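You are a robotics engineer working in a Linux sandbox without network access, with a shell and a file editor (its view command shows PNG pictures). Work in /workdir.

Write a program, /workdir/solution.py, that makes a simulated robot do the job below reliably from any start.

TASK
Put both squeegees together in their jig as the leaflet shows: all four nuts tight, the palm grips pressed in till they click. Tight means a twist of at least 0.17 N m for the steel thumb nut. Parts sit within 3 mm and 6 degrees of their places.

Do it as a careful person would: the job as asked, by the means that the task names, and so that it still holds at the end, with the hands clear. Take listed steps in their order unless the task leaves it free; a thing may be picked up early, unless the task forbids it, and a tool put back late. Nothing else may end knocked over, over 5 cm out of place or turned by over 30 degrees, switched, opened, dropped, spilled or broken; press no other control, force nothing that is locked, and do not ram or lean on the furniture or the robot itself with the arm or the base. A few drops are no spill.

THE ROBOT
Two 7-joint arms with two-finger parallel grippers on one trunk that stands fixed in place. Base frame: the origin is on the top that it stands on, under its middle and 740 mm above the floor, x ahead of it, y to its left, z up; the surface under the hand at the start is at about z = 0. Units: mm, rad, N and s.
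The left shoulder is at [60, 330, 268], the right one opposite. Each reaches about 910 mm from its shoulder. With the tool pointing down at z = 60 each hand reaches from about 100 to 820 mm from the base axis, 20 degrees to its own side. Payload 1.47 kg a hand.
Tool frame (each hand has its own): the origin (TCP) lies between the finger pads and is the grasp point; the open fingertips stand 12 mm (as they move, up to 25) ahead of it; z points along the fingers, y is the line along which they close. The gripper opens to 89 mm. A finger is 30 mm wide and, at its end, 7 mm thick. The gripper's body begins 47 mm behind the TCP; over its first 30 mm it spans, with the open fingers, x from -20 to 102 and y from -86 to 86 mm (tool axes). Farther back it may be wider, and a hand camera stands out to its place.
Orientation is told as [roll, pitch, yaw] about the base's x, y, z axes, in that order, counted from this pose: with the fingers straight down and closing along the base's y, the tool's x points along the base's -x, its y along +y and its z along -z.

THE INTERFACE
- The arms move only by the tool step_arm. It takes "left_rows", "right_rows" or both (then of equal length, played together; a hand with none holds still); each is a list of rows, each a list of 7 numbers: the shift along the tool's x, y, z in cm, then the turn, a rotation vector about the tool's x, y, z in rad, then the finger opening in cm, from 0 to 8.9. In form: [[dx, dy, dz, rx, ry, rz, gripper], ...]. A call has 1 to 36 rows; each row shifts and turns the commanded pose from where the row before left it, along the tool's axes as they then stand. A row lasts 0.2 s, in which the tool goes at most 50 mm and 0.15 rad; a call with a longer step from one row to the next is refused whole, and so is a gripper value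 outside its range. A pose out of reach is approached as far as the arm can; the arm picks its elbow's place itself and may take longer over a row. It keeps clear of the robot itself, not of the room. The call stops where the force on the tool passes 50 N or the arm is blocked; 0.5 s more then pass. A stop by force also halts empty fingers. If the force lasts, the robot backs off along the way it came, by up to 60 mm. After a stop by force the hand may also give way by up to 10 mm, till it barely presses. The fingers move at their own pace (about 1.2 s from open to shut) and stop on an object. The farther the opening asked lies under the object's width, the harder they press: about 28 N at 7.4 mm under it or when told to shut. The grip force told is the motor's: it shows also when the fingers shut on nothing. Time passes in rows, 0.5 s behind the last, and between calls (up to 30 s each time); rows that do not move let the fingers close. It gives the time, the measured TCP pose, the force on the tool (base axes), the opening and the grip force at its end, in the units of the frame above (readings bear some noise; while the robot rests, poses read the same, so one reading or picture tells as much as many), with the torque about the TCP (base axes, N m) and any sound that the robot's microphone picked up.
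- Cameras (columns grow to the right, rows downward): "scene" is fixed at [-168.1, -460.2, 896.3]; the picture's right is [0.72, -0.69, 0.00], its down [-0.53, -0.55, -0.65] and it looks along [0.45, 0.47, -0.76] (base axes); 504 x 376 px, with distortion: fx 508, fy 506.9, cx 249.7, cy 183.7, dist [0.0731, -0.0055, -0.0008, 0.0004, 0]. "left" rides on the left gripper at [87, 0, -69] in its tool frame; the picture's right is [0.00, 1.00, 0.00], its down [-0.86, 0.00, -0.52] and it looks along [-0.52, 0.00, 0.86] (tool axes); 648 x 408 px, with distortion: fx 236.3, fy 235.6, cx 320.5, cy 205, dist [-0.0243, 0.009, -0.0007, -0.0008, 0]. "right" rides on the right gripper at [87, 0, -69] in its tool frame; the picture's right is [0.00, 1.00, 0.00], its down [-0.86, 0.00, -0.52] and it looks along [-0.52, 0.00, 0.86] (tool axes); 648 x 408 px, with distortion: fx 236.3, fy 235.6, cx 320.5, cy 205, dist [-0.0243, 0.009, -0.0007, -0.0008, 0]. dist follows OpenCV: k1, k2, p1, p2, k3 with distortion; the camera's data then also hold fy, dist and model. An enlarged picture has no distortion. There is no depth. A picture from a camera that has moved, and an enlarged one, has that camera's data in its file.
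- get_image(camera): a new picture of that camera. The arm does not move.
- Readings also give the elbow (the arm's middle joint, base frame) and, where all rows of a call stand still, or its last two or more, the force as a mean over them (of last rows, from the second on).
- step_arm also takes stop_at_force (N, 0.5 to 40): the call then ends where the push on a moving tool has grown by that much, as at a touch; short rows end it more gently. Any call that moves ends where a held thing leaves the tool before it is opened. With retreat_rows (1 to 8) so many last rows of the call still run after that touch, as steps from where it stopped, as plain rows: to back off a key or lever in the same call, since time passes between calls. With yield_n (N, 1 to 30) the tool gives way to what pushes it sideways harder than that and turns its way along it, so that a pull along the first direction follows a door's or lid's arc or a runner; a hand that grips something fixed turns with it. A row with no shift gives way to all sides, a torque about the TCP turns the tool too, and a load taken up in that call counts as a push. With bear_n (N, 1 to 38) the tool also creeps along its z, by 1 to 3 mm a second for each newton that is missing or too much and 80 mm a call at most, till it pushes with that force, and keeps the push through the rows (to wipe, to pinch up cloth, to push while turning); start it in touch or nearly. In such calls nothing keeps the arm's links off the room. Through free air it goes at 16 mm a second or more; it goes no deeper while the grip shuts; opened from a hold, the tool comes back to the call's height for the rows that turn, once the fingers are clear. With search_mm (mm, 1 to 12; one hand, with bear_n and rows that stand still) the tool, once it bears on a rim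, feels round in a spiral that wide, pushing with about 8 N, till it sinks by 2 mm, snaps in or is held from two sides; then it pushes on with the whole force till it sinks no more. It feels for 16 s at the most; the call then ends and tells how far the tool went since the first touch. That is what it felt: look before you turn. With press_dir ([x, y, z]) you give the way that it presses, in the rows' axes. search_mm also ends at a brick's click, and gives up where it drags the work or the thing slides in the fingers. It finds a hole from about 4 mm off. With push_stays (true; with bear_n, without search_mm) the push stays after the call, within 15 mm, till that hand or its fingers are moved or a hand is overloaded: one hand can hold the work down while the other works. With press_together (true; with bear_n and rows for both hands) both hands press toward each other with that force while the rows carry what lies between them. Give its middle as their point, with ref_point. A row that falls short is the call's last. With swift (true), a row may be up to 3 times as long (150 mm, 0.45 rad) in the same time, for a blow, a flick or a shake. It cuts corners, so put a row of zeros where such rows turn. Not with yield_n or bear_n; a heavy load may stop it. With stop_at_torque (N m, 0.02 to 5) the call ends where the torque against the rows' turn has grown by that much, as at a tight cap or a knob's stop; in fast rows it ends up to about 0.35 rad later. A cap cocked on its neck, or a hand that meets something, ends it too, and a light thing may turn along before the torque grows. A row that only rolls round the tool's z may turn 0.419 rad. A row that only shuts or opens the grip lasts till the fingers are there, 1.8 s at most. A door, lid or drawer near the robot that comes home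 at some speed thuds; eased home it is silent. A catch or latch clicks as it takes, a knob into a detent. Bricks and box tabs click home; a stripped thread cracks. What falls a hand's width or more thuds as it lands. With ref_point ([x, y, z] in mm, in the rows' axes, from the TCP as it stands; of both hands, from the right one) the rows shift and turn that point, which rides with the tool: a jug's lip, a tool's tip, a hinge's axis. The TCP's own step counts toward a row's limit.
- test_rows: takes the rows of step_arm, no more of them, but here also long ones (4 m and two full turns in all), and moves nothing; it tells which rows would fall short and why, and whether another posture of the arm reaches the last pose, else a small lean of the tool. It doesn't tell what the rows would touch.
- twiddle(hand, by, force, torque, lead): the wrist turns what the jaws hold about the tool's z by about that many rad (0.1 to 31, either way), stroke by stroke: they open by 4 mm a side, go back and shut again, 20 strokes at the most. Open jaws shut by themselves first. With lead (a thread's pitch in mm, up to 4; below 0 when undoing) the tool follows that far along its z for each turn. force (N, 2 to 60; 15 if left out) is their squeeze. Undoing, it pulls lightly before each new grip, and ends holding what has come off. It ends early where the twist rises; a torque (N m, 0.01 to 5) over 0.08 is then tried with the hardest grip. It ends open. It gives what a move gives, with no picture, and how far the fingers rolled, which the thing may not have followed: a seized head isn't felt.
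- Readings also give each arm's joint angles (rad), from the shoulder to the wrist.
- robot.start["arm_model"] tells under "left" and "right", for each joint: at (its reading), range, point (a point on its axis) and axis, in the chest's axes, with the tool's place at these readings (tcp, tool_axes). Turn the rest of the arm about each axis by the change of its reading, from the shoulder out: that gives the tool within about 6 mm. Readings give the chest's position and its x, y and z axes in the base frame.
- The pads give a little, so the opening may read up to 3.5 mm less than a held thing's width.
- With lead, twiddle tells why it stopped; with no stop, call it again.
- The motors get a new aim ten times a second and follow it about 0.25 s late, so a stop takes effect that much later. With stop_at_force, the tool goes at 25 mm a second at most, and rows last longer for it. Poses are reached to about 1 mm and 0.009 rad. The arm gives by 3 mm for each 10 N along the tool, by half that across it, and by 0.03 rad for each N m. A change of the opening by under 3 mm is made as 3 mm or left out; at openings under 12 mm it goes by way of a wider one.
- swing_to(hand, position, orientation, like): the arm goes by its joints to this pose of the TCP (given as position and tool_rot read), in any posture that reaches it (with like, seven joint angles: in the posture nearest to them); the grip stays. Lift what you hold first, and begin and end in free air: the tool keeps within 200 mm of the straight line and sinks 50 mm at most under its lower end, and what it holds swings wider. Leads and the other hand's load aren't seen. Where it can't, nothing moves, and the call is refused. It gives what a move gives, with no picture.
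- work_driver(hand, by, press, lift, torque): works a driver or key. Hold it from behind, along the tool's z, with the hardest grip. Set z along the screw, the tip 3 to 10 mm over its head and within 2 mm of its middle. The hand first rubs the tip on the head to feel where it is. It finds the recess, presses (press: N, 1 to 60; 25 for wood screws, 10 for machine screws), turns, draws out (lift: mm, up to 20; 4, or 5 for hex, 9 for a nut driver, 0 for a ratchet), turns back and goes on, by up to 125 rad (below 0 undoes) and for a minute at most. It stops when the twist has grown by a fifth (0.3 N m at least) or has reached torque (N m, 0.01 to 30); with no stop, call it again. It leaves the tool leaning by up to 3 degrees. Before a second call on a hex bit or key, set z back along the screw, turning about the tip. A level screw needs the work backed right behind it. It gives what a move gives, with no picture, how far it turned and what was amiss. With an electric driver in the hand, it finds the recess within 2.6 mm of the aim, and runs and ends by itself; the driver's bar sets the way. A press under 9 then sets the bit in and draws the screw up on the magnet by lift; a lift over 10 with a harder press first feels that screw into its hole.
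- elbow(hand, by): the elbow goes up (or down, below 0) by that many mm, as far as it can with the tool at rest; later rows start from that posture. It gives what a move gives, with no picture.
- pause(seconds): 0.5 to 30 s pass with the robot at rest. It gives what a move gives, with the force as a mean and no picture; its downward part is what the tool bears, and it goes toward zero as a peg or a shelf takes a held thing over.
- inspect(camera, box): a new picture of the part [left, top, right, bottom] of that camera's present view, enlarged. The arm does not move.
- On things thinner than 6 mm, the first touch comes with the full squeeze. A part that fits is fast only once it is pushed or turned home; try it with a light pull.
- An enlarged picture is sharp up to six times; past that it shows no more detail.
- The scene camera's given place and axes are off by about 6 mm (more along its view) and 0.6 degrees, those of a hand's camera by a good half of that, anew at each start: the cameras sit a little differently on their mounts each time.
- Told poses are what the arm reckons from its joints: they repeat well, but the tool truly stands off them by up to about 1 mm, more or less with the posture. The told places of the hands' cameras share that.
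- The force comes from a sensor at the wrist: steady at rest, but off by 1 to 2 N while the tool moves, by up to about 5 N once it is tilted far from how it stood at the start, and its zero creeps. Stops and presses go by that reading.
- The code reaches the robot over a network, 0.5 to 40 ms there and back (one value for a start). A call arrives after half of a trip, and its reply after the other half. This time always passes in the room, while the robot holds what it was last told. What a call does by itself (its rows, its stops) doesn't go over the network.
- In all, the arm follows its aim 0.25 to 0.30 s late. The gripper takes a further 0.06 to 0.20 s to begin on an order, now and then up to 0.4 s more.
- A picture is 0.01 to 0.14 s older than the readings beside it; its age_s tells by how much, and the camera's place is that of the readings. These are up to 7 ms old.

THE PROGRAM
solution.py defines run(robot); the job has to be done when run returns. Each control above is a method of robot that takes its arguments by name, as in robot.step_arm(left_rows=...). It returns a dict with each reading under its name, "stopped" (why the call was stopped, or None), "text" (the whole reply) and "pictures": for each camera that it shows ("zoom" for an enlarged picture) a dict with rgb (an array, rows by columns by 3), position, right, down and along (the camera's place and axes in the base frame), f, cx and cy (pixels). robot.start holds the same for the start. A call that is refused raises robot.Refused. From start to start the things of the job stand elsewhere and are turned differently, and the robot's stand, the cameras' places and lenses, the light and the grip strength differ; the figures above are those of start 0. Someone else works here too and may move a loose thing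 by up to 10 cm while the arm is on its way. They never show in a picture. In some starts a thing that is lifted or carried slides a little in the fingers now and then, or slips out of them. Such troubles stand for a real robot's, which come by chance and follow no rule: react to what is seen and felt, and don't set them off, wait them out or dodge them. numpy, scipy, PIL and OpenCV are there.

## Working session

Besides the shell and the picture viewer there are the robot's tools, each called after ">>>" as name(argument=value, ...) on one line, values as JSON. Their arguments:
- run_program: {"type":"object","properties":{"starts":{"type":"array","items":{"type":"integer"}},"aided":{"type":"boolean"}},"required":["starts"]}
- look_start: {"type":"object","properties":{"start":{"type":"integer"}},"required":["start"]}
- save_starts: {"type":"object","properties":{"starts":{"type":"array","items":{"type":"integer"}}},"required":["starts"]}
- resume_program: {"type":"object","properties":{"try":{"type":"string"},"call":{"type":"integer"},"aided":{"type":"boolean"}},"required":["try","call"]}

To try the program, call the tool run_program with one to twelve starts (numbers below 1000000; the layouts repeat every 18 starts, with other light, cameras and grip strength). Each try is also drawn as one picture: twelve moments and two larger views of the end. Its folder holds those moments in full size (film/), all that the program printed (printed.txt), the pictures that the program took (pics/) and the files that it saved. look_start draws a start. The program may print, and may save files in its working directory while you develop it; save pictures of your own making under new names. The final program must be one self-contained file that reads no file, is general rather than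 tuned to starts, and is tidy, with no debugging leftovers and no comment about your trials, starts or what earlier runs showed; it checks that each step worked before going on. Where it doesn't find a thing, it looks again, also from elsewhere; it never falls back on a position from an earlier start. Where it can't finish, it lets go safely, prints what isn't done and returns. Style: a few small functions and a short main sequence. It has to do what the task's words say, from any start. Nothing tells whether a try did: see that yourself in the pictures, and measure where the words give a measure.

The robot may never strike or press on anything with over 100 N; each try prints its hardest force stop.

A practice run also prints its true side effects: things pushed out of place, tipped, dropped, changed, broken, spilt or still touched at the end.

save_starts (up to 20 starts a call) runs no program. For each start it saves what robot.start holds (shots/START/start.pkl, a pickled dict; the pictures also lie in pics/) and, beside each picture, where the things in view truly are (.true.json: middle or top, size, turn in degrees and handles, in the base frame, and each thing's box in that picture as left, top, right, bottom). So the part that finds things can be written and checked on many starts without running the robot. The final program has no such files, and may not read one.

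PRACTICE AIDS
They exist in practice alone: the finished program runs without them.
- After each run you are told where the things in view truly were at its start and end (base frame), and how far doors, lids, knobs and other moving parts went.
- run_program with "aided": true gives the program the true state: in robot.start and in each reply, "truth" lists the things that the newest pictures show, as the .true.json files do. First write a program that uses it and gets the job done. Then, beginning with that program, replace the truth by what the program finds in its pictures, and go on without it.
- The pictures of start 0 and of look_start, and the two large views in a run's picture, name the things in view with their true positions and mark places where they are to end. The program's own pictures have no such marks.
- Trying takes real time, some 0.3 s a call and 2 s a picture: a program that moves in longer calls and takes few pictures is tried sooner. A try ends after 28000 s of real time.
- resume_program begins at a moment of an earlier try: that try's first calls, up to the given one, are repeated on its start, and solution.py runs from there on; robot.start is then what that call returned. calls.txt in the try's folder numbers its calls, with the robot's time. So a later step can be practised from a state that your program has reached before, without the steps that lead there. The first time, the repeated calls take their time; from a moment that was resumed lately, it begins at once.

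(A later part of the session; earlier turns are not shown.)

```bash
cd /workdir && cat src/a_geom.py src/b_models.py src/b_search.py
```

```text
import itertools
from collections import defaultdict, namedtuple

import cv2
import numpy as np
from scipy.optimize import least_squares
from scipy.spatial.transform import Rotation

UP = np.array([0.0, 0.0, 1.0])
FINGERS_DOWN = np.diag([-1.0, 1.0, -1.0])


# ---------------------------------------------------------------- poses (4 x 4, mm)

def spin(vector):
    return Rotation.from_rotvec(vector).as_matrix()


def turn_of(matrix):
    return Rotation.from_matrix(matrix[:3, :3]).as_rotvec()


def pose(at=(0, 0, 0), axes=None):
    frame = np.eye(4)
    frame[:3, 3] = at
    if axes is not None:
        frame[:3, :3] = axes
    return frame


def flat(at, yaw):
    return pose(at, spin(UP * yaw))


def inv(frame):
    return np.linalg.inv(frame)


def carry(frame, points):
    return np.asarray(points, float) @ frame[:3, :3].T + frame[:3, 3]


def shifted(frame, by):
    return pose(by) @ frame


def at_height(frame, z):
    return shifted(frame, UP * (z - frame[2, 3]))


def nudged(frame, step):
    """The frame shifted by step[:3] and turned about its own origin by step[3:]."""
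    return pose(frame[:3, 3] + step[:3], spin(step[3:]) @ frame[:3, :3])


def pose_change(start, end):
    return np.r_[end[:3, 3] - start[:3, 3], turn_of(end @ inv(start))]


def path(poses, step, turn):
    """The poses, with so many between them that none is over step (mm) and turn (rad) from the last."""
    found = [poses[0]]
    for here, goal in zip(poses, poses[1:]):
        change = pose_change(here, goal)
        count = max(1, int(np.ceil(max(np.linalg.norm(change[:3]) / step, np.linalg.norm(change[3:]) / turn))))
        found += [nudged(here, change * k / count) for k in range(1, count + 1)]
    return found


def unit(vectors):
    return vectors / np.maximum(np.linalg.norm(vectors, axis=-1, keepdims=True), 1e-9)


def wrap(angle):
    return (angle + np.pi) % (2 * np.pi) - np.pi


def slant_of(frame):
    """How far the frame's z leans from the vertical."""
    return np.arccos(np.clip(frame[2, 2], -1, 1))


def lean_and_yaw(axes):
    """Splits axes into a turn about the vertical, followed by a lean (a rotation vector)."""
    lean = unit(np.cross(UP, axes[:3, 2])) * slant_of(axes)
    level = spin(-lean) @ axes[:3, :3]
    return lean, np.arctan2(level[1, 0], level[0, 0])


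def tool_pose(at, yaw, pitch=0.0):
    """Fingers down, camera looking towards yaw; a pitch above 0 raises the camera's side."""
    return pose(at, spin(UP * yaw) @ spin([0, pitch, 0]) @ FINGERS_DOWN)


# ---------------------------------------------------------------- the things of the job
# Each thing's frame lies in the middle of its underside, x along it, y towards its back.

LENGTHS = {"short": 140, "long": 200}
POCKET_Y = {"short": -53.2, "long": 68.8}
JIG_TOP, LIP, BLOCK, RIM, STUD_TIP = 18.0, 7.0, 22.0, 25.8, 34.0
STUD_Y, SOCKET_Y = -23.5, 17.1
ON_STICKS = 15.0        # the height at which the rubbers are laid out
NUT_HEIGHT = 18.0
NUT_RIMS = (8.4, 0), (11.5, 6), (11.5, NUT_HEIGHT)      # radius and height of the collar's and the head's rims
NUT_SLANTS = 0.0, 1.1, np.pi / 2, np.pi                 # it rests on its collar, on two rims, on its side or its head


def stud_xs(length):
    return -0.3 * length, 0.3 * length


def holder_shape(length):
    shape = Shape().box((-length / 2, -7.5, 0), (length / 2, 37.5, BLOCK), rounding=3)
    shape.box((-length / 2, -37.5, 0), (length / 2, -4, LIP), rounding=1)
    shape.box((-43.5, SOCKET_Y - 16.5, BLOCK), (43.5, SOCKET_Y + 16.5, RIM), weight=0.6, foot=0.3)
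    mouth = [(40.4 * x, SOCKET_Y + 13.4 * y, RIM) for x, y in ((-1, -1), (1, -1), (1, 1), (-1, 1))]
    for k in range(4):
        shape.line(mouth[k - 1], mouth[k], UP, UP, weight=0.6)
    for x in stud_xs(length):
        shape.drum(x, STUD_Y, LIP, STUD_TIP - 1.5, 2.9, weight=0.6)
        shape.ring(x, STUD_Y, STUD_TIP, 2.0, hollow=True, weight=0.6, count=10)
    return shape


def plate_shape(length, width, height, hole_y):
    shape = Shape().box((-length / 2, -width / 2, 0), (length / 2, width / 2, height))
    for x in stud_xs(length):
        shape.ring(x, hole_y, height, 3.3, hollow=True, weight=2)
    return shape


def jig_shape():
    shape = Shape().box((-115, -125, 0), (115, 125, JIG_TOP), rounding=0.8, pitch=6, foot=0.2)
    for size, y in POCKET_Y.items():
        x = LENGTHS[size] / 2 + 0.75
        for front in (y - 43.5, y + 38.25):
            shape.box((-x - 5.25, front, JIG_TOP), (x + 5.25, front + 5.25, JIG_TOP + 5), weight=0.3, pitch=5, foot=1)
        for left in (-x - 5.25, x):     # only the end walls tell which way round the jig stands
            shape.box((left, y - 38.25, JIG_TOP), (left + 5.25, y + 38.25, JIG_TOP + 5), weight=1.5, pitch=4, foot=1)
    return shape


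def nut_shape():
    shape = Shape().drum(0, 0, 6, NUT_HEIGHT, 11.5).drum(0, 0, 0, 6, 8.4)
    for z, radius, facing, count in ((NUT_HEIGHT, 11.3, 1, 48), (6, 11.3, -1, 48), (0, 8.2, -1, 32)):
        shape.ring(0, 0, z, radius, facing, count=count, weight=1 if facing > 0 else 0.6)
    for angle in np.arange(12) * np.pi / 6:
        out = spin(UP * angle)[0]
        shape.line(11.5 * out + 7 * UP, 11.5 * out + 17 * UP, out, out, weight=0.5, pitch=2)
    shape.ring(0, 0, NUT_HEIGHT, 3.3, hollow=True, weight=2, count=24)
    return shape.ring(0, 0, 0, 3.3, facing=-1, hollow=True, weight=2, count=24)


def grip_shape():
    shape = Shape().box((-40, -13, 0), (40, 13, 16), rounding=1.2, pitch=2)
    for rib, side in itertools.product(np.arange(-4.5, 5) * 7.4, (-1.4, 1.4)):
        shape.line((rib + side, -10, 16.3), (rib + side, 10, 16.3), UP, UP, weight=0.25, pitch=4)
    return shape


class Kind:
    """A kind of thing. hold is where the fingertips take it: y, height, and its width there.
    clear is the least score at which it counts as recognised."""

    def __init__(self, name, shape, size, colour, hold=None, reversible=False, clear=0.55):
        self.name, self.shape, self.size, self.colour = name, shape, np.array(size, float), colour
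        self.hold, self.reversible, self.clear = hold, reversible, clear
        self.small = size[0] < 100

    def middle(self, frame):
        return carry(frame, UP * self.size[2] / 2)

    def corners(self, frame, margin=0.0):
        low = self.size * [-0.5, -0.5, 0] - margin
        return carry(frame, list(itertools.product(*zip(low, low + self.size + 2 * margin))))


class Thing:
    """Where a thing of some kind lies, or seems to lie. score tells how well the pictures bear that out."""

    def __init__(self, kind, frame, score=1.0):
        self.kind, self.frame, self.score = kind, frame, score

    def middle(self):
        return self.kind.middle(self.frame)

    def corners(self, margin=0.0):
        return self.kind.corners(self.frame, margin)

    def solid(self):
        return self.kind.shape, self.frame

    def covers(self, other):
        """Whether the other's middle lies within this one's outline."""
        off = (other.middle() - self.middle()) @ self.frame[:3, :3]
        return (np.abs(off) < self.kind.size / 2 + [4, 4, 25]).all()


LEFT_THERE = 2.0     # the score of a thing that a hand has left at its place

LEAFLET = Kind("leaflet", Shape().box((-218, -8, -20), (218, 200, 305), weight=0, pitch=999), (420, 30, 0), "grey")
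LEAFLET_FACE = pose([0, -15, 0], spin([-0.46, 0, 0]))       # it leans back from the strip that is seen of its foot
JIG = Kind("jig", jig_shape(), (230, 250, 23), "blue", clear=0.45)
NUT = Kind("thumb nut", nut_shape(), (24, 24, NUT_HEIGHT), "grey", (0, 8.5, 23), clear=0.62)
PALM_GRIP = Kind("palm grip", grip_shape(), (80, 26, 16), "grey", (0, 7.5, 26), reversible=True, clear=0.6)
HOLDERS = {size: Kind(f"{size} holder", holder_shape(length), (length, 75, STUD_TIP), "grey", (15, 8.5, 45))
           for size, length in LENGTHS.items()}
RUBBERS = {size: Kind(f"{colour} rubber", plate_shape(LENGTHS[size], 48, 9, 9), (LENGTHS[size], 48, 9), colour,
                      (0, 2.0, 48))
           for size, colour in (("short", "orange"), ("long", "green"))}
STRIPS = {size: Kind(f"{size} clamp strip", plate_shape(length, 26, 8, 0), (length, 26, 8), "grey", (0, 2.0, 26),
                     reversible=True)
          for size, length in LENGTHS.items()}
KINDS = [JIG, *HOLDERS.values(), *RUBBERS.values(), *STRIPS.values(), PALM_GRIP, NUT]


# ---------------------------------------------------------------- finding things by colour and outline

CELL = 2.0


def colour_maps(view):
    """How far each pixel is of each colour, told against the warm tone of the wood."""
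    plain = view.tones.transpose(2, 0, 1) - 20
    red, green, blue = np.log(plain + 8)
    cool, leafy = blue - red, green - (red + blue) / 2
    woody = cool[(cool > -0.9) & (cool < 0) & (np.abs(leafy - 0.04) < 0.07)]
    cool = cool - (np.percentile(woody, 20) + 0.03 if woody.size > 0.05 * cool.size else -0.45)
    above = lambda value, limit, soft=0.16: np.clip((value - limit) / soft + 0.5, 0, 1).astype(np.float32)
    glaring = above(plain[1] - plain[2], 68, 20) * (plain[0] > plain[1] - 5)     # orange in too much light
    return {"grey": above(cool, 0.2) * above(-cool, -0.75) * above(-leafy, -0.25),
            "blue": above(cool, 0.72),
            "green": above(leafy, 0.33) * above(cool, 0.0),
            "orange": np.maximum(above(-cool, 0.28) * above(leafy, 0.04, 0.05), glaring)}


def plan_view(views, middle, radius, height):
    """The colour maps as seen from above, on a square grid at this height, averaged over the views."""
    ticks = np.arange(-radius, radius + 1, CELL)
    points = np.stack([*np.meshgrid(middle[0] + ticks, middle[1] + ticks), np.full((len(ticks),) * 2, height)], -1)
    coarse = points[::4, ::4]
    count = np.full(points.shape[:2], 0.01, np.float32)
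    sums = defaultdict(lambda: np.full_like(count, 0.0035))
    for view in views:
        shown = view.shows(coarse.reshape(-1, 3)).reshape(coarse.shape[:2])
        shown = np.kron(shown, np.ones((4, 4), bool))[:len(ticks), :len(ticks)]
        pixels = view.project(points)
        count += shown
        for name, image in colour_maps(view).items():
            sums[name] += shown * view.sample(image, pixels)
    maps = defaultdict(lambda: np.zeros_like(count), {name: image / count for name, image in sums.items()})
    maps["blue"] = cv2.morphologyEx(maps["blue"], cv2.MORPH_CLOSE, np.ones((9, 9)))     # over the pockets' walls
    return maps


def outline_match(image, length, width, open_back):
    """For each cell: how well a filled rectangle that lies along the rows there stands out."""
    def mean(dx, dy, size_x, size_y):
        blurred = cv2.blur(image, (int(size_x / CELL) | 1, int(size_y / CELL) | 1))
        return np.roll(blurred, (-round(dy / CELL), -round(dx / CELL)), (0, 1))
    ends = [mean(s * (length / 2 - 5), 0, 6, width - 6) for s in (-1, 1)]
    inside = (mean(0, 0, length - 4, width - 4) + np.minimum(*ends)) / 2
    around = [mean(s * (length / 2 + 8), 0, 8, width) for s in (-1, 1)]
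    around += [mean(0, s * (width / 2 + 8), length, 8) for s in ((-1,) if open_back else (-1, 1))]
    return inside - 0.6 * np.mean(around, 0) - 0.4 * np.max(around, 0)


def search(views, kinds, middle, radius, height=20.0):
    """Things of these kinds that seem to lie around middle, the likeliest first."""
    maps = plan_view(views, middle, radius, height)
    found = []
    for kind in kinds:
        image = maps[kind.colour]
        length, width = (20, 20) if kind is NUT else kind.size[:2]
        centre, size = (len(image) - 1) / 2, image.shape
        best, yaws = np.zeros(size, np.float32), np.zeros(size)
        for degrees in np.arange(*((-130, -50) if kind is LEAFLET else (0, 180)), 900 / length):
            turn = cv2.getRotationMatrix2D((centre, centre), degrees, 1)
            match = outline_match(cv2.warpAffine(image, turn, size), length, width, kind is LEAFLET)
            match = cv2.warpAffine(match, turn, size, flags=cv2.WARP_INVERSE_MAP | cv2.INTER_LINEAR)
            yaws[match > best] = np.radians(degrees)
            best = np.maximum(best, match)
        while best.max() > 0.35:
            row, column = np.unravel_index(best.argmax(), size)
            at = [*(middle[:2] + (np.array([column, row]) - centre) * CELL), height - min(0.7 * kind.size[2], 13)]
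            found.append(Thing(kind, flat(at, yaws[row, column]), float(best.max())))
            cv2.circle(best, (int(column), int(row)), int(max(width, length / 2) / CELL), 0, -1)
    return sorted(found, key=lambda thing: -thing.score)


def levelled(kind, frame):
    """The pose without the tilts that are too slight to be told from pictures. A nut's y is made level."""
    if kind is NUT:
        slant = next((rest for rest in NUT_SLANTS if abs(slant_of(frame) - rest) < 0.15), slant_of(frame))
        yaw, lean = np.arctan2(frame[1, 2], frame[0, 2]), [0, slant, 0]
    else:
        lean, yaw = lean_and_yaw(frame)
        lean = lean @ spin(UP * yaw)
        lean *= np.abs(lean) * kind.size[[1, 0, 2]] / 2 > 1.5
    return pose(kind.middle(frame), spin(UP * yaw) @ spin(lean)) @ pose(-UP * kind.size[2] / 2)


def search_near(guess, views, doubt, height=20.0):
    """What the colours show of this kind of thing within doubt (mm) of the guess, the likeliest first."""
    middle = guess.middle()
    found = search(views, [guess.kind], middle, doubt + np.hypot(*guess.kind.size[:2]) / 2 + 20, height)
    return [thing for thing in found if np.linalg.norm(thing.middle()[:2] - middle[:2]) < doubt]


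def identify(kind, rough, views, others):
    """The exact pose of a large thing that lies any way round at this rough one, and how well it fits the views."""
    count = 4 if kind is JIG else 1 if kind.reversible else 2
    tries = [fit(kind.shape, rough @ flat([0, 0, 0], 2 * np.pi * k / count), views, 7, lying_play(7, 0.1), others)
             for k in range(count)]
    tries = [fit(kind.shape, frame, views, 2, lying_play(4, 0.1), others) for frame, _ in tries]
    frame, score = max(tries, key=lambda found: found[1])
    points = carry(frame, kind.shape.edges[:, :3])
    open_share = np.mean([view.shows(points, others).mean() for view in views])
    return Thing(kind, levelled(kind, frame), score * min(1, open_share / 0.35))


def recognise_large(guess, views, doubt, others):
    kind, found = guess.kind, []
    roughs = (rough for height in (20, 12, 30, 42, 54) for rough in search_near(guess, views, doubt, height)[:1]
              if rough.score > 0.62 or kind is JIG)
    for rough in itertools.chain(roughs, [guess] * (guess.score == LEFT_THERE)):
        found.append(identify(kind, rough.frame, views, others))
        if found[-1].score > kind.clear + 0.1:
            break
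    return found


# ---------------------------------------------------------------- finding small things by their edges alone

BINS = 8


def edge_maps(view, centre, step, reach):
    """For a window of reach cells around the pixel centre, each step pixels wide: how near each cell lies
    to an edge. There is one map for each direction of edges, and a last one for all of them."""
    cells = np.indices((2 * reach + 1,) * 2)[::-1].transpose(1, 2, 0)
    pixels = centre + step * (cells - reach)
    tones = np.log(view.sample(cv2.GaussianBlur(view.tones, (0, 0), 0.3 * step), pixels))
    grey = tones.mean(2, keepdims=True)
    down, right = np.gradient(np.dstack([grey, 1.15 * (tones - grey)]), axis=(0, 1))
    angle = np.arctan2(2 * (right * down).sum(2), (right ** 2 - down ** 2).sum(2)) / 2
    strength = 2 * np.sqrt((right ** 2 + down ** 2).sum(2))
    inside = ((pixels > 0) & (pixels < view.rgb.shape[1::-1])).all(2)
    normal = np.dstack([np.cos(angle), np.sin(angle)])
    crest = strength >= np.maximum(view.sample(strength, cells + normal), view.sample(strength, cells - normal))
    clear = inside * crest * strength ** 2 / (strength ** 2 + (0.03 + 2 * np.percentile(strength, 25)) ** 2)
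    maps = [clear * np.cos(angle - k * np.pi / BINS) ** 8 for k in range(BINS)] + [clear]
    return np.float32([sum(share * cv2.dilate(image, cv2.getStructuringElement(cv2.MORPH_ELLIPSE, (size, size)))
                           for size, share in ((1, 0.2), (3, 0.5), (5, 0.3))) for image in maps])


def template(shape, frame, view, band):
    """The pixels at which the shape's edges would show, with the map and the weight of each.
    Edges at band (mm) outside of its outline count against it."""
    eye = carry(inv(frame), view.camera[:3, 3])
    points, tangents, weights = shape.seen_from(eye)
    across = band * unit(np.cross(tangents, points - eye))
    beside = np.vstack([points + across, points - across])
    beside = beside[~shape.hides(beside + 60 * unit(beside - eye), eye, 0.6 * band)]
    pixels, ahead, beside = (view.project(carry(frame, spots)) for spots in (points, points + tangents, beside))
    bins = np.rint(np.arctan2(*(ahead - pixels).T[::-1]) / np.pi * BINS + BINS / 2).astype(int) % BINS
    against = np.full(len(beside), -0.6 / max(1, len(beside)))
    return np.vstack([pixels, beside]), np.r_[bins, np.full(len(beside), BINS)], np.r_[weights / weights.sum(), against]


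def sweep(kind, turns, views, middle, doubt, grain):
    """Tries the thing with each of the turns at all places within doubt (mm along x, y and z) of middle.
    Returns the best place for each turn, the likeliest first."""
    ticks = [np.arange(-reach, reach + 0.1, grain * pitch) for reach, pitch in zip(doubt, (1.5, 1.5, 2.5))]
    shifts = np.stack(np.meshgrid(*ticks), -1).reshape(len(ticks[1]), -1, 3)
    frames = [pose(middle, axes) @ pose(-UP * kind.size[2] / 2) for axes in turns]
    totals = np.zeros((len(frames), *shifts.shape[:2]), np.float32)
    for view in views:
        centre, step = view.project(middle), grain * view.f / np.linalg.norm(middle - view.camera[:3, 3])
        cells = (view.project(middle + shifts) - centre) / step
        span, margin = int(np.abs(cells).max()) + 1, int(0.6 * np.linalg.norm(kind.size) / grain) + 10
        maps, size = edge_maps(view, centre, step, span + margin), 2 * span + 1
        for frame, total in zip(frames, totals):
            pixels, bins, weights = template(kind.shape, frame, view, 5 * grain)
            corners = np.clip(np.rint((pixels - centre) / step).astype(int) + margin, 0, 2 * margin)
            match = np.zeros((size, size), np.float32)
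            for (x, y), k, weight in zip(corners.tolist(), bins.tolist(), weights.tolist()):
                match += weight * maps[k, y:y + size, x:x + size]
            total += view.sample(match, cells + span) / len(views)
    found = [Thing(kind, shifted(frame, shifts.reshape(-1, 3)[total.argmax()]), float(total.max()))
             for frame, total in zip(frames, totals)]
    return sorted(found, key=lambda thing: -thing.score)


def climb(thing, views):
    """Turns and shifts a palm grip bit by bit, for as long as that makes it match better."""
    steps = [spin(np.multiply(step, [0.1, 0.055, 0.025])) for step in itertools.product((-1, 0, 1), repeat=3)]
    thing = Thing(thing.kind, thing.frame, -1)
    while True:
        better = sweep(thing.kind, thing.frame[:3, :3] @ steps, views, thing.middle(), (3, 3, 5), 0.5)[0]
        if better.score < thing.score + 0.003:
            return thing
        thing = better


def recognise_small(guess, views, doubt, others):
    kind, middle = guess.kind, np.maximum(guess.middle(), [-np.inf, -np.inf, 18])
    if kind is NUT:
        turns = [spin(UP * k * np.pi / 12) @ spin([0, slant, 0])
                 for slant in NUT_SLANTS for k in range(24 if np.sin(slant) > 0.1 else 1)]
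        roughs = sweep(kind, turns, views, middle, (doubt, doubt, 12), 0.5)[:3]
    else:
        turns = [spin(UP * k * np.pi / 30) @ spin([0, pitch, 0]) for k in range(30) for pitch in (-0.24, -0.12, 0, 0.12, 0.24)]
        roughs = [climb(rough, views) for rough in sweep(kind, turns, views, middle, (doubt, doubt, 12), 1.0)[:4]]
    found = []
    for rough in roughs + [guess] * (guess.score == LEFT_THERE):
        frame, share = fit(kind.shape, rough.frame, views, 1.5, lying_play(3, 0.1), others)
        match = sweep(kind, [frame[:3, :3]], views, kind.middle(frame), (0, 0, 0), 0.5)[0].score
        found.append(Thing(kind, levelled(kind, frame), match + share / 2 + (min(guess.score, 1) - 1) / 5))
    return found


def recognise(guess, views, doubt, others):
    """The thing that two close views show near the guess, or None."""
    found = (recognise_small if guess.kind.small else recognise_large)(guess, views, doubt, others)
    return max((thing for thing in found if thing.score > guess.kind.clear), key=lambda thing: thing.score, default=None)
```

```bash
cd /workdir && cat src/b_vision.py; ls runs | tail -30
```

```text
# ---------------------------------------------------------------- shapes

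class Shape:
    """Points along the edges of a thing, made up of boxes and upright cylinders."""

    def __init__(self):
        self.edges = np.zeros((0, 14))    # point, tangent, the two faces' normals, rounding, weight
        self.boxes = np.zeros((0, 2, 3))
        self.drums = []

    def add(self, points, tangent, face_a, face_b, rounding=0.0, weight=1.0):
        columns = [np.broadcast_to(v, points.shape) for v in (points, tangent, face_a, face_b)]
        extra = np.broadcast_to([rounding, weight], (len(points), 2))
        self.edges = np.vstack([self.edges, np.hstack(columns + [extra])])
        return self

    def line(self, start, end, face_a, face_b, rounding=0.0, weight=1.0, pitch=3.0):
        start, end = np.array(start, float), np.array(end, float)
        length = np.linalg.norm(end - start)
        count = max(1, int(length / pitch))
        shares = (np.arange(count)[:, None] + 0.5) / count
        return self.add(start + shares * (end - start), (end - start) / length, face_a, face_b, rounding, weight)

    def box(self, low, high, rounding=0.0, weight=1.0, pitch=3.0, foot=0.5):
        self.boxes = np.vstack([self.boxes, [[np.add(low, 0.3 * rounding), np.subtract(high, 0.3 * rounding)]]])
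        core = np.array([np.add(low, rounding), np.subtract(high, rounding)])
        for along, i, j in itertools.product(range(3), (0, 1), (0, 1)):
            a, b = [k for k in range(3) if k != along]
            ends = core.copy()
            ends[:, a], ends[:, b] = core[i, a], core[j, b]
            faces = np.eye(3)[a] * (2 * i - 1), np.eye(3)[b] * (2 * j - 1)
            self.line(*ends, *faces, rounding, weight * (foot if faces[1][2] < 0 else 1), pitch)
        return self

    def ring(self, x, y, z, radius, facing=1, hollow=False, weight=1.0, count=16):
        angle = np.arange(count) * 2 * np.pi / count
        out = np.stack([np.cos(angle), np.sin(angle), 0 * angle], 1)
        side = UP * facing if hollow else out
        return self.add([x, y, z] + radius * out, np.cross(UP, out), UP * facing, side, 0, weight)

    def drum(self, x, y, low, high, radius, weight=1.0):
        self.drums.append((x, y, low, high, radius, weight))
        return self

    def seen_from(self, eye):
        """Points, tangents and weights of the edges that show from eye."""
        point, tangent, face_a, face_b = (self.edges[:, k:k + 3] for k in (0, 3, 6, 9))
        rounding, weight = self.edges[:, 12], self.edges[:, 13]
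        ray = unit(eye - point)
        front_a, front_b = (ray * face_a).sum(1) > 0, (ray * face_b).sum(1) > 0
        shown = np.where(rounding > 0, front_a != front_b, front_a | front_b) & (weight > 0)
        out = unit(np.cross(tangent, ray))
        out *= np.sign((out * (face_a + face_b)).sum(1))[:, None]
        found = [np.hstack([point + out * rounding[:, None], tangent, weight[:, None]])[shown]]
        for x, y, low, high, radius, weight in self.drums:
            side = unit(np.cross(UP, eye - [x, y, 0])) * radius
            found += [[[*([x, y, z] + sign * side), *UP, weight]]
                      for z in np.arange(low + 0.75, high, 1.5) for sign in (-1, 1)]
        found = np.vstack(found)
        found = found[~self.hides(found[:, :3], eye, -0.3)]
        return found[:, :3], found[:, 3:6], found[:, 6]

    def hides(self, points, eye, margin):
        """Which of the points lie behind or within this shape, grown by margin."""
        ray = eye - points
        ray = np.where(np.abs(ray) < 1e-9, 1e-9, ray)
        ends = (self.boxes[None] + [[-margin], [margin]] - points[:, None, None]) / ray[:, None, None]
        enter, leave = ends.min(2).max(2), ends.max(2).min(2)
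        hidden = ((leave > np.maximum(enter, 0)) & (enter < 1)).any(1)
        for x, y, low, high, radius, _ in self.drums:
            ends = (np.array([low - margin, high + margin]) - points[:, 2:]) / ray[:, 2:]
            enter, leave = np.maximum(ends.min(1), 0), ends.max(1)
            off = points[:, :2] - [x, y]
            nearest = np.clip(-(off * ray[:, :2]).sum(1) / (ray[:, :2] ** 2).sum(1), enter, leave)
            gap = np.linalg.norm(off + nearest[:, None] * ray[:, :2], axis=1)
            hidden |= (leave > enter) & (gap < radius + margin)
        return hidden

    def distance(self, points):
        """How far each of the points lies outside of this shape."""
        drums = [[(x - r, y - r, low), (x + r, y + r, high)] for x, y, low, high, r, _ in self.drums]
        low, high = np.array([*self.boxes, *drums]).transpose(1, 0, 2)
        outside = np.maximum(np.maximum(low - points[:, None], points[:, None] - high), 0)
        return np.linalg.norm(outside, axis=2).min(1)


def finger_shape(opening):
    shape, tip = Shape(), tip_reach(opening)
    for sign in (-1, 1):
        for depth, start, end in ((7.5, tip, -50), (17, tip - 18, -50), (34, tip - 42, -70)):
            near, far = sorted((sign * opening / 2, sign * (opening / 2 + depth)))
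            shape.box((-15, near, end), (15, far, start), weight=0, pitch=99)
    return shape.box((-20, -86, -120), (36, 86, -44), weight=0, pitch=99)


# ---------------------------------------------------------------- fitting shapes to pictures

def camera_frame(picture):
    axes = np.array([picture["right"], picture["down"], picture["along"]]).T
    return pose(picture["position"], Rotation.from_matrix(axes).as_matrix())


class View:
    """A picture, the pose of its camera, and the things (shape, pose) that block the sight."""

    def __init__(self, picture, camera, screens):
        self.rgb = picture["rgb"]
        self.f, self.middle = picture["f"], np.array([picture["cx"], picture["cy"]])
        self.camera, self.screens = camera, screens
        self.tones = cv2.GaussianBlur(self.rgb.astype(np.float32) + 20, (0, 0), 1.0)

    def project(self, points):
        local = carry(inv(self.camera), points)
        return local[..., :2] / np.maximum(local[..., 2:], 1) * self.f + self.middle

    def shows(self, points, others=()):
        pixel = self.project(points)
        shown = ((pixel > 3) & (pixel < np.array(self.rgb.shape[1::-1]) - 4)).all(1)
        for shape, frame in [*self.screens, *others]:
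            shown &= ~shape.hides(carry(inv(frame), points), carry(inv(frame), self.camera[:3, 3]), 1.0)
        return shown

    def sample(self, image, pixels):
        return cv2.remap(image, pixels.astype(np.float32), None, cv2.INTER_LINEAR, borderMode=cv2.BORDER_REPLICATE)


STEPS = 20


def edge_profiles(shape, frame, view, span, others):
    """For each shown edge point: its place, the direction across it, and how edge-like the
    picture is at offsets from -span to span (mm) in that direction."""
    eye = view.camera[:3, 3]
    points, tangents, weights = shape.seen_from(carry(inv(frame), eye))
    points, tangents = carry(frame, points), tangents @ frame[:3, :3].T
    across = np.cross(tangents, unit(points - eye))
    keep = view.shows(points, others) & (np.linalg.norm(across, axis=1) > 0.3)
    points, tangents, weights, across = points[keep], tangents[keep], weights[keep], unit(across[keep])
    if len(points) == 0:
        return points, across, weights, np.zeros((0, 2 * STEPS + 1))
    pixel = view.project(points)
    along, normal = view.project(points + tangents) - pixel, view.project(points + across) - pixel
    scale = np.linalg.norm(normal, axis=1)[:, None, None]
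    centres = pixel[:, None] + np.linspace(-span, span, 2 * STEPS + 1)[:, None] * normal[:, None]
    half = normal[:, None] / scale * np.maximum(1.0, scale * span / STEPS * 0.7)
    change = sum(view.sample(view.tones, centres + k * along[:, None] + half)
                 - view.sample(view.tones, centres + k * along[:, None] - half) for k in (-0.6, -0.2, 0.2, 0.6)) / 4
    change /= view.sample(view.tones, centres).mean(1, keepdims=True)
    grey = change.mean(2)
    strength = np.sqrt(grey ** 2 + 4 * ((change - grey[..., None]) ** 2).mean(2))
    return points, across, weights, strength


def gather(shape, frame, views, span, others):
    """Edge profiles of all views, with how each point moves across its edge as the pose changes."""
    found = [edge_profiles(shape, frame, view, span, others) for view in views]
    points, across, weights, strength = (np.concatenate(column) for column in zip(*found))
    slopes = np.hstack([across, np.cross(points - frame[:3, 3], across)])
    owner = np.concatenate([np.full(len(item[0]), k) for k, item in enumerate(found)])
    return points, slopes, weights, strength, owner


def crests(strength, span, width):
    """The offset of the edge that each point is drawn to, and how clear that edge is (0 to 1)."""
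    offsets = np.linspace(-span, span, 2 * STEPS + 1)
    before, here, after = strength[:, :-2], strength[:, 1:-1], strength[:, 2:]
    clear = clearness(strength)[:, 1:-1] * (here >= before) * (here > after)
    best = (clear * np.sqrt(here) / (1 + (offsets[1:-1] / width) ** 2)).argmax(1)
    before, here, after, clear = (v[np.arange(len(best)), best] for v in (before, here, after, clear))
    fine = 0.5 * (before - after) / np.minimum(before - 2 * here + after, -1e-9)
    return offsets[best + 1] + np.clip(fine, -1, 1) * span / STEPS, clear


def clearness(strength):
    floor = 0.012 + 2 * np.percentile(strength, 25)
    return strength ** 2 / (strength ** 2 + floor ** 2)


def slide(shape, frame, views, reach, moves, others):
    """The best of a grid of mixes of three moves, none of which shifts an edge by more than reach (mm)."""
    points, slopes, weights, strength, _ = gather(shape, frame, views, 2 * reach, others)
    if len(points) < 8:
        return frame
    moves = moves * np.minimum(1, reach / (np.abs(slopes @ moves).max(0) + 1e-9))
    grid = np.array(list(itertools.product(np.linspace(-1, 1, 13), repeat=3)))
    index = np.clip(np.rint(slopes @ moves @ grid.T / (2 * reach) * STEPS) + STEPS, 0, 2 * STEPS).astype(int)
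    merit = clearness(strength) + np.sqrt(strength / np.maximum(strength.max(1, keepdims=True), 0.05))
    total = weights @ np.take_along_axis(merit, index, 1) * (1 - 0.005 * (grid ** 2).sum(1))
    return nudged(frame, moves @ grid[total.argmax()])


def fit(shape, frame, views, reach, play, others=(), axes=np.eye(3)):
    """Fits a shape to the edges in the views, from a pose that is within reach (mm) of the true one.
    play is the doubt about that pose along and about the axes (mm, rad). Returns the pose and the
    share of its edges that were found."""
    prior, moves = frame, np.kron(np.eye(2), axes) * play
    loose = np.array(play) > [1, 1, 1, 0.04, 0.04, 0.04]
    searches = [free for free in ([0, 1, 5], [0, 1, 2], [2, 3, 4]) if loose[free].all()] or [[0, 2, 4]]
    while reach > 1.5:
        for free in searches:
            frame = slide(shape, frame, views, reach, 2 * moves[:, free], others)
        reach /= 2
    stiffness = inv(moves @ moves.T)
    pixel = np.mean([np.linalg.norm(frame[:3, 3] - view.camera[:3, 3]) / view.f for view in views])
    score = 0.0
    for width in (2.0, 1.5, 1.0, 0.7, 0.5, 0.4, 0.3, 0.3):
        width = max(width, 0.8 * pixel)
        points, slopes, weights, strength, _ = gather(shape, frame, views, 2 * width + 1, others)
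        if len(points) < 8:
            return frame, 0.0
        offset, clear = crests(strength, 2 * width + 1, width)
        trust = weights * clear / (1 + (offset / width) ** 2) ** 2 / (4 * width) ** 2
        pull = slopes.T @ (trust * offset) - stiffness @ pose_change(prior, frame)
        frame = nudged(frame, np.linalg.solve((slopes.T * trust) @ slopes + stiffness, pull))
        score = np.average(clear / (1 + (offset / (2 * width)) ** 4), weights=weights)
    return frame, score


def lying_play(height, tilt):
    """The play of a thing that lies somewhere, with this doubt about its height and its tilt."""
    return 30, 30, height, tilt, tilt, 0.2


def calibrate(shape, frame, views, doubt):
    """How the camera truly sits on its mount, from several views of one level box whose height is known
    within doubt (mm). Returns that error, the box's pose, and the share of its edges that were found."""
    corners, told = np.array(list(itertools.product(*shape.boxes[0].T))), [view.camera for view in views]
    fits = [fit(shape, frame, [view], 12, lying_play(6, 0.01))[0] for view in views]
    seen = [carry(inv(view.camera) @ found, corners) for view, found in zip(views, fits)]

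    def unpack(x):
        return pose(x[:3], spin(x[3:6] / 100)), nudged(frame, np.r_[x[6:9], 0, 0, x[9] / 100])

    def misses(x):
        error, place = unpack(x)
        return np.r_[np.ravel([carry(camera @ error, points) - carry(place, corners)
                               for camera, points in zip(told, seen)]), 2 * x[3:6], 0.2 * x[:3], x[8] / doubt]

    error, frame = unpack(least_squares(misses, np.zeros(10), loss="soft_l1").x)
    stiffness = 4 * np.diag(np.array([4, 4, 4, 0.012, 0.012, 0.012, *lying_play(doubt, 2e-5)]) ** -2)
    for width in (2, 1.5, 1, 0.7, 0.5, 0.4, 0.3, 0.3):
        for view, camera in zip(views, told):
            view.camera = camera @ error
        points, slopes, weights, strength, owner = gather(shape, frame, views, 2 * width + 1, ())
        offset, clear = crests(strength, 2 * width + 1, width)
        cameras, across = np.array([view.camera for view in views])[owner], slopes[:, :3]
        moves = across, np.cross(points - cameras[:, :3, 3], across)
        slopes = np.hstack([-np.einsum("ni,nij->nj", move, cameras[:, :3, :3]) for move in moves] + [slopes])
        trust = weights * clear / (1 + (offset / width) ** 2) ** 2
        pull = slopes.T @ (trust * offset) - stiffness @ np.r_[error[:3, 3], turn_of(error), np.zeros(6)]
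        step = np.linalg.solve((slopes.T * trust) @ slopes + stiffness, pull)
        error, frame = error @ pose(step[:3], spin(step[3:6])), nudged(frame, step[6:])
    return error, frame, np.average(clear / (1 + (offset / 0.8) ** 4), weights=weights)
017_start196
017_start197
018_start197
019_start197
020_start360
020_start362
020_start363
020_start364
020_start365
020_start366
020_start368
020_start369
020_start371
020_start372
020_start375
020_start377
021_start375
022_start362
023_start0
023_start1
023_start10
023_start13
023_start15
023_start16
023_start17
023_start3
023_start4
023_start6
023_start7
023_start8
```

```bash
cd /workdir && grep -n "palm grip" runs/023_start1/log.txt | head -5; awk '/FIND palm/{f=1} f' runs/023_start1/log.txt | cut -c1-230 | head -70
```

```text
137:[575 704s] FIND palm grip
138:[580 709s] examine palm grip [262. -80.  17.] 0.87 left -> [261.2 -83.    8.3] y65.6 sc 1.00 | true d[ 0.2 -0.   0.3] y66.0 tilt0
143:[602 737s] DROPPED palm grip row 6 at [456.2 178.7  98.6] y89.6 lean[ 0.1 -0.3]
144:[603 739s] PRINT the palm grip slipped out of the fingers: trying again
145:[603 739s] TROUBLE the palm grip slipped out of the fingers at [456.2 178.7  98.6] y89.6 lean[ 0.1 -0.3]
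[575 704s] FIND palm grip
[580 709s] examine palm grip [262. -80.  17.] 0.87 left -> [261.2 -83.    8.3] y65.6 sc 1.00 | true d[ 0.2 -0.   0.3] y66.0 tilt0
[582 709s]  plan left cost 0.0+0.2+0.4 from [261.2 -83.   40.8] y65.6 to [456.4 179.3  76.9] y89.5 seat calls 2
[586 716s]   last look [ 0.1 -0.2 -0. ]r[0.  0.  0.1] sc 0.88
[593 729s]   picked: w 26.0 hold off [-0.5 -0.4  1.3]r[-0.3  0.2 -0.1]
[600 734s]   sight [-0.3 -0.1 -0.1]r[-0.  0. -0.] sc 0.71 load sc 0.78
[602 737s] DROPPED palm grip row 6 at [456.2 178.7  98.6] y89.6 lean[ 0.1 -0.3]
[603 739s] PRINT the palm grip slipped out of the fingers: trying again
[603 739s] TROUBLE the palm grip slipped out of the fingers at [456.2 178.7  98.6] y89.6 lean[ 0.1 -0.3]
[610 747s] LANDED palm grip left at [456. 179.  18.] true {'centre': [456.0, 180.0, 49.0], 'size': [80.0, 26.0, 16.0], 'yaw': 90.0, 'tilt': 0, 'foot_top_z': [41.0, 57.0]}
[615 751s] LANDEDVIEW palm grip [456.0, 180.0, 49.0] 90.0 0
[615 751s] FIND palm grip
[620 755s] examine palm grip [456. 179.  18.] 2.0 left -> None
[630 768s] examine palm grip [188. 632.  17.] 0.74 left -> [184.2 630.    4.7] y166.0 lean[-1.8 -7. ] sc 1.05 | true d[ 0.2  0.3 -0.4] y166.0 tilt7
[632 768s]  plan left cost 0.0+0.6+0.4 from [180.2 631.   36.9] y166.0 lean[-1.8 -7. ] to [456.2 179.6  76.8] y89.5 seat calls 2
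[635 778s]      ~ elbow {'hand': 'left', 'by': 100} [-1.152, -0.222, -0.096, 2.759] [49.9, 320.1, 565.2]
[637 779s]   last look [ 0.2 -0.2  0.1]r[ 0.  -0.  -0.1] sc 0.94
[644 791s]   picked: w 26.0 hold off [-0.4 -0.4  0.7]r[ 0.2  0.3 -0.4]
[651 799s]      ~ elbow {'hand': 'left', 'by': 100} [-0.403, -0.209, 0.763, 2.58] [52.0, 287.1, 563.0]
[652 799s]   sight [0.5 0.3 0.1]r[-0.  0. -0.] sc 0.6 load sc 0.62
[655 802s]      ~ elbow {'hand': 'left', 'by': 100} [-0.44, 0.087, 0.81, 2.384] [132.1, 322.1, 557.0]
[657 804s]      ~ step_arm {} | heard: snap
[660 808s] PRINT the left arm falls short of its goal: trying again
[660 808s] TROUBLE the left arm falls short of its goal at [457.9 178.1  88.8] y89.1 lean[ 0.3 -0.2]
[664 818s]    lowered True over goal 19.8 part vs seat [449.  276.2 -35.8]r[-4.8  6.1 76.4]
[671 826s] examine jig [370. 181.  11.] 2.0 left -> [370.7 180.5  -0.2] y-90.4 sc 0.78 | true d[ 0.7  0.5 -0.7] y-90.0 tilt0
[676 836s] LANDED palm grip left at [183. 631.  12.] true {'centre': [184.0, 630.0, 13.0], 'size': [80.0, 26.0, 16.0], 'yaw': 166.0, 'tilt': 7, 'foot_top_z': [0.0, 26.0]}
[681 840s] LANDEDVIEW palm grip [184.0, 630.0, 13.0] 166.0 7
[681 840s] FIND palm grip
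[686 844s] examine palm grip [183. 631.  12.] 2.0 left -> [185.1 629.7   4.1] y165.3 lean[-1.9 -7.1] sc 1.09 | true d[ 0.1 -0.  -1. ] y166.0 tilt7
[688 844s]  plan left cost 0.0+0.6+0.4 from [181.  630.8  36.4] y165.3 lean[-1.9 -7.1] to [456.5 179.2  76.9] y89.5 seat calls 2
[692 852s]   last look [ 0.9 -0.8  0.2]r[ 0. -0. -0.] sc 0.94
[699 865s]   picked: w 26.0 hold off [0.8 0.  0.2]r[0.1 0.1 0.2]
[706 873s]      ~ elbow {'hand': 'left', 'by': 100} [-0.445, -0.215, 0.803, 2.578] [52.0, 284.0, 562.0]
[707 873s]   sight [-1.6  0.   0.1]r[-0.   0.   0.2] sc 0.59 load sc 0.76
[710 876s]      ~ elbow {'hand': 'left', 'by': 100} [-0.49, 0.091, 0.85, 2.384] [132.2, 324.1, 557.1]
[715 881s] PRINT the left arm falls short of its goal: trying again
[715 881s] TROUBLE the left arm falls short of its goal at [458.3 181.4  88.1] y89.9
[719 892s]    lowered True over goal 20.1 part vs seat [448.  274.5 -36.2]r[-4.9  5.9 75.6]
[726 900s] examine jig [370. 181.  11.] 2.0 left -> [371.1 180.4  -0.1] y-90.3 sc 0.79 | true d[ 1.1  0.4 -0.6] y-90.0 tilt0
[731 909s] LANDED palm grip left at [184. 630.  12.] true {'centre': [185.0, 630.0, 13.0], 'size': [80.0, 26.0, 16.0], 'yaw': 166.0, 'tilt': 7, 'foot_top_z': [0.0, 26.0]}
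[736 913s] LANDEDVIEW palm grip [185.0, 630.0, 13.0] 166.0 7
[736 913s] FIND palm grip
[741 918s] examine palm grip [184. 630.  12.] 2.0 left -> [185.4 629.7   4.7] y165.3 lean[-1.9 -7.2] sc 1.11 | true d[-0.6 -0.1 -0.4] y166.0 tilt7
[743 918s]  plan left cost 0.0+0.6+0.4 from [181.3 630.7  37. ] y165.3 lean[-1.9 -7.2] to [456.6 180.8  76.9] y89.7 seat calls 2
[747 925s]   last look [ 0.4 -0.4  0.1]r[ 0.  -0.  -0.1] sc 0.95
[754 938s]   picked: w 26.0 hold off [0.3 0.4 0.7]r[ 0.1  0.1 -0. ]
[761 945s]      ~ elbow {'hand': 'left', 'by': 100} [-0.466, -0.227, 0.826, 2.587] [50.1, 281.9, 561.9]
[762 945s]   sight [2.1 0.9 0.3]r[-0.   0.  -0.3] sc 0.63 load sc 0.74
[765 948s]      ~ elbow {'hand': 'left', 'by': 100} [-0.518, 0.101, 0.883, 2.377] [134.8, 326.0, 556.1]
[770 954s] PRINT the left arm falls short of its goal: trying again
[770 954s] TROUBLE the left arm falls short of its goal at [459.  178.4  88.7] y89.4 lean[ 0.1 -0.3]
[774 964s]    lowered True over goal 19.6 part vs seat [448.9 276.8 -36.5]r[-4.7  6.3 75.6]
[781 973s] examine jig [370. 181.  11.] 2.0 left -> [370.9 180.6  -0.4] y-90.4 sc 0.78 | true d[ 0.9  0.6 -0.9] y-90.0 tilt0
[786 982s] LANDED palm grip left at [184. 631.  12.] true {'centre': [185.0, 630.0, 13.0], 'size': [80.0, 26.0, 16.0], 'yaw': 165.0, 'tilt': 7, 'foot_top_z': [0.0, 26.0]}
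[791 986s] LANDEDVIEW palm grip [185.0, 630.0, 13.0] 165.0 7
[791 986s] FIND palm grip
[796 990s] examine palm grip [184. 631.  12.] 2.0 left -> [186.1 629.6   5. ] y164.8 lean[-2.  -7.2] sc 1.11 | true d[ 0.1 -0.1 -0. ] y165.0 tilt7
[798 990s]  plan left cost 0.0+0.6+0.4 from [182.  630.7  37.3] y164.8 lean[-2.  -7.2] to [457.4 178.6  77.2] y89.4 seat calls 2
[802 999s]   last look [ 0.2 -0.2  0.1]r[ 0.  -0.  -0.1] sc 0.96
[806 1008s]   picked: w 26.0 hold off [ 0.2  0.7 -0.9]r[0.3 0.1 0.1]
[810 1012s]    in hand [ 0.  -0.5 -0. ] [-0.  0.  0.] 0.81 
[813 1016s]      ~ elbow {'hand': 'left', 'by': 100} [0.03, -0.152, 0.326, 2.578] [63.9, 313.0, 565.0]
[814 1016s]   sight [-2.2  0.   0.1]r[-0.   0.  -0.3] sc 0.6 load sc 0.82
[821 1024s] PRINT the left arm falls short of its goal: trying again
[821 1024s] TROUBLE the left arm falls short of its goal at [459.  180.4  87.8] y89.3
[825 1033s]    lowered True over goal 20.1 part vs seat [446.5 277.4 -35.8]r[-5.1  6.3 75.3]
[832 1042s] examine jig [370. 181.  11.] 2.0 left -> [371.3 180.9   0.6] y-90.4 sc 0.78 | true d[1.3 0.9 0.1] y-90.0 tilt0
[837 1053s] LANDED palm grip left at [186. 632.  13.] true {'centre': [187.0, 630.0, 13.0], 'size': [80.0, 26.0, 16.0], 'yaw': 165.0, 'tilt': 7, 'foot_top_z': [0.0, 26.0]}
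[842 1057s] LANDEDVIEW palm grip [187.0, 630.0, 13.0] 165.0 7
```

```bash
cd /workdir && for s in 0 1 3 4 6 7 8 10 13 15 16 17; do echo "== $s"; grep -E "DROPPED|LANDED |FAILED|TROUBLE|END" runs/023_start$s/log.txt | sed -e 's/ at \[.*//' -e 's/TROUBLE/T/' | cut -c1-60 | awk '{$1="";$2=""; printf "%s;", $0}' | sed -e 's/slipped out of the fingers/slip/g' -e 's/LANDED[^;]*;//g' | cut -c1-1100; echo; done
```

```text
== 0
  T the short holder slip;    T the short holder is not fast in its place;  DROPPED green rubber row 1;  T the green rubber slip;    T no arm can take the green rubber to its place;  T no arm can take the green rubber to its place;  T no arm can take the green rubber to its place;  T no arm can take the green rubber to its place;  T no arm can take the green rubber to its place;  FAILED the green rubber could not be fitted;  DROPPED orange rubber row 0;  T the orange rubber slip;    DROPPED thumb nut row 5;  T the thumb nut slip;    DROPPED thumb nut row 3;  T the thumb nut slip;    T the left arm falls short of its goal;  FAILED the left arm does not get down far enough;  T the thumb nut slip;    DROPPED palm grip row 1;  T the palm grip does not go into its place;    T the right arm falls short of its goal;    T the right arm falls short of its goal;    T the right arm falls short of its goal;    T the right arm falls short of its goal;    FAILED the palm grip could not be fitted;  END {'step_arm': 527, 'test_rows': 304, 'inspec;

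== 1
  DROPPED long holder row 2;  T the long holder slip;    DROPPED green rubber row 1;  T the green rubber slip;    T no arm can take the green rubber to its place;  T the fingers missed the green rubber;  T no arm can take the green rubber to its place;  T no arm can take the green rubber to its place;  T no arm can take the green rubber to its place;  FAILED the green rubber could not be fitted;  DROPPED short clamp strip row 6;  T the short clamp strip slipped out of the finger;    T no arm can take the short clamp strip to its pl;  T something is in the way of the fingers at the s;  DROPPED palm grip row 6;  T the palm grip slip;    T the left arm falls short of its goal;    T the left arm falls short of its goal;    T the left arm falls short of its goal;    T the left arm falls short of its goal;    T the left arm falls short of its goal;    FAILED the palm grip could not be fitted;  END {'step_arm': 435, 'test_rows': 244, 'inspect;

== 3
  DROPPED long holder row 9;  T the long holder slip;    DROPPED short holder row 3;  T the short holder slip;    T the short clamp strip slipped out of the finger;    DROPPED thumb nut row 5;  T the thumb nut slip;    T the thumb nut does not go into its place;    T the thumb nut slip;    T no arm can take the thumb nut to its place;  FAILED no thumb nut is to be seen;  DROPPED palm grip row 24;  T the palm grip slip;    T the palm grip is not fast in its place;    T the palm grip is not fast in its place;  T the fingers missed the palm grip;  T the palm grip is not fast in its place;  T the fingers missed the palm grip;  T the fingers missed the palm grip;  T the fingers missed the palm grip;  T the palm grip is not fast in its place;  T the fingers missed the palm grip;  FAILED the palm grip could not be fitted;  END {'step_arm':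 816, 'test_rows': 472, 'inspec;

== 4
  T the long holder slip;    T the short holder slip;    DROPPED orange rubber row 12;  T the orange rubber slip;    T the right arm does not get down far enough;  DROPPED thumb nut row 5;  T the thumb nut slip;    DROPPED thumb nut row 13;  T the thumb nut slip;    DROPPED thumb nut row 2;  T the thumb nut slip;    DROPPED palm grip row 3;  T the palm grip slip;    DROPPED palm grip row 0;  T the palm grip slip;    END {'step_arm': 545, 'test_rows': 402, 'inspec;

== 6
  T the short holder slip;    T the orange rubber slip;    T no arm can take the orange rubber to its place;  T no arm can take the orange rubber to its place;  T no arm can take the orange rubber to its place;  T no arm can take the orange rubber to its place;  T no arm can take the orange rubber to its place;  FAILED the orange rubber could not be fitted;  DROPPED long clamp strip row 5;  T the long clamp strip slip;    T the fingers missed the thumb nut;  DROPPED palm grip row 3;  T the palm grip slip;    T the right arm falls short of its goal;    T the right arm falls short of its goal;    T the right arm falls short of its goal;    T the right arm falls short of its goal;    T the right arm falls short of its goal;    FAILED the palm grip could not be fitted;  END {'step_arm': 414, 'test_rows': 224, 'inspect;

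== 7
  DROPPED long holder row 5;  T the long holder slip;    FAILED no long holder is to be seen;  DROPPED orange rubber row 4;  T the orange rubber slip;    DROPPED short clamp strip row 28;  T the short clamp strip slipped out of the finger;    T the left arm does not get down far enough;  T the right arm does not get down far enough;  END {'step_arm': 353, 'test_rows': 448, 'inspect;

== 8
  T the short holder is no longer where it was;  T the orange rubber slip;    DROPPED long clamp strip row 1;  T the long clamp strip slip;    DROPPED thumb nut row 8;  T the thumb nut slip;    DROPPED thumb nut row 9;  T the thumb nut slip;    DROPPED thumb nut row 4;  T the thumb nut slip;    T the right arm finds no way with the thumb nut;    T the thumb nut slip;    DROPPED palm grip row 1;  T the palm grip slip;    T the left arm falls short of its goal;    T the palm grip slip;    T the left arm falls short of its goal;    T the left arm falls short of its goal;    T the left arm falls short of its goal;    FAILED the palm grip could not be fitted;  END {'step_arm': 664, 'test_rows': 748, 'inspec;

== 10
  DROPPED long holder row 7;  T the long holder slip;    DROPPED orange rubber row 2;  T the orange rubber slip;    FAILED no orange rubber is to be seen;  DROPPED thumb nut row 3;  T the thumb nut slip;    DROPPED palm grip row 1;  T the palm grip slip;    T the fingers missed the palm grip;  T the right arm falls short of its goal;    T the right arm falls short of its goal;    T the right arm falls short of its goal;    T the right arm falls short of its goal;    FAILED the palm grip could not be fitted;  END {'step_arm': 450, 'test_rows': 386, 'inspec;

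== 13
  DROPPED long holder row 3;  T the long holder slip;    DROPPED long clamp strip row 1;  T the long clamp strip slip;    T the right arm was stopped: stopped in row 2 (ri;  T no arm can take the thumb nut to its place;  T no arm can take the thumb nut to its place;  T the right arm finds no way with the thumb nut;    T no arm can take the thumb nut to its place;  T no arm can take the thumb nut to its place;  FAILED the thumb nut could not be fitted;  DROPPED palm grip row 6;  T the palm grip slip;    T the right arm falls short of its goal;    T the right arm falls short of its goal;    T the right arm falls short of its goal;    T the right arm falls short of its goal;    T the right arm falls short of its goal;    FAILED the palm grip could not be fitted;  END {'step_arm': 481, 'test_rows': 836, 'inspec;

== 15
  DROPPED long holder row 6;  T the long holder slip;    DROPPED orange rubber row 6;  T the orange rubber slip;    DROPPED thumb nut row 16;  T the thumb nut slip;    DROPPED palm grip row 10;  T the palm grip slip;    DROPPED palm grip row 7;  T the palm grip slip;    END {'step_arm': 472, 'test_rows': 335, 'inspec;

== 16
  DROPPED short holder row 2;  T the short holder slip;    DROPPED orange rubber row 5;  T the orange rubber slip;    DROPPED long clamp strip row 1;  T the long clamp strip slip;    DROPPED thumb nut row 3;  T the thumb nut slip;    T the thumb nut does not go into its place;    T the left arm falls short of its goal;    T the left arm falls short of its goal;    T the thumb nut slip;    FAILED the thumb nut could not be fitted;  DROPPED palm grip row 3;  T the palm grip slip;    T the left arm falls short of its goal;    T the left arm falls short of its goal;    T the left arm falls short of its goal;    FAILED no palm grip is to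 be seen;  END {'step_arm': 645, 'test_rows': 395, 'inspec;

== 17
  T the long holder slip;    T the green rubber slip;    T no arm can take the green rubber to its place;  FAILED no green rubber is to be seen;  T the short clamp strip slipped out of the finger;    FAILED no short clamp strip is to be seen;  DROPPED palm grip row 7;  T the palm grip slip;    T the palm grip slip;    T the palm grip is no longer where it was;  DROPPED palm grip row 3;  T the palm grip slip;    T the palm grip is not fast in its place;    T the palm grip is not fast in its place;  T the fingers missed the palm grip;  T something is in the way of the fingers at the;  FAILED the palm grip could not be fitted;  END {'step_arm': 560, 'test_rows': 481, 'inspec;
```

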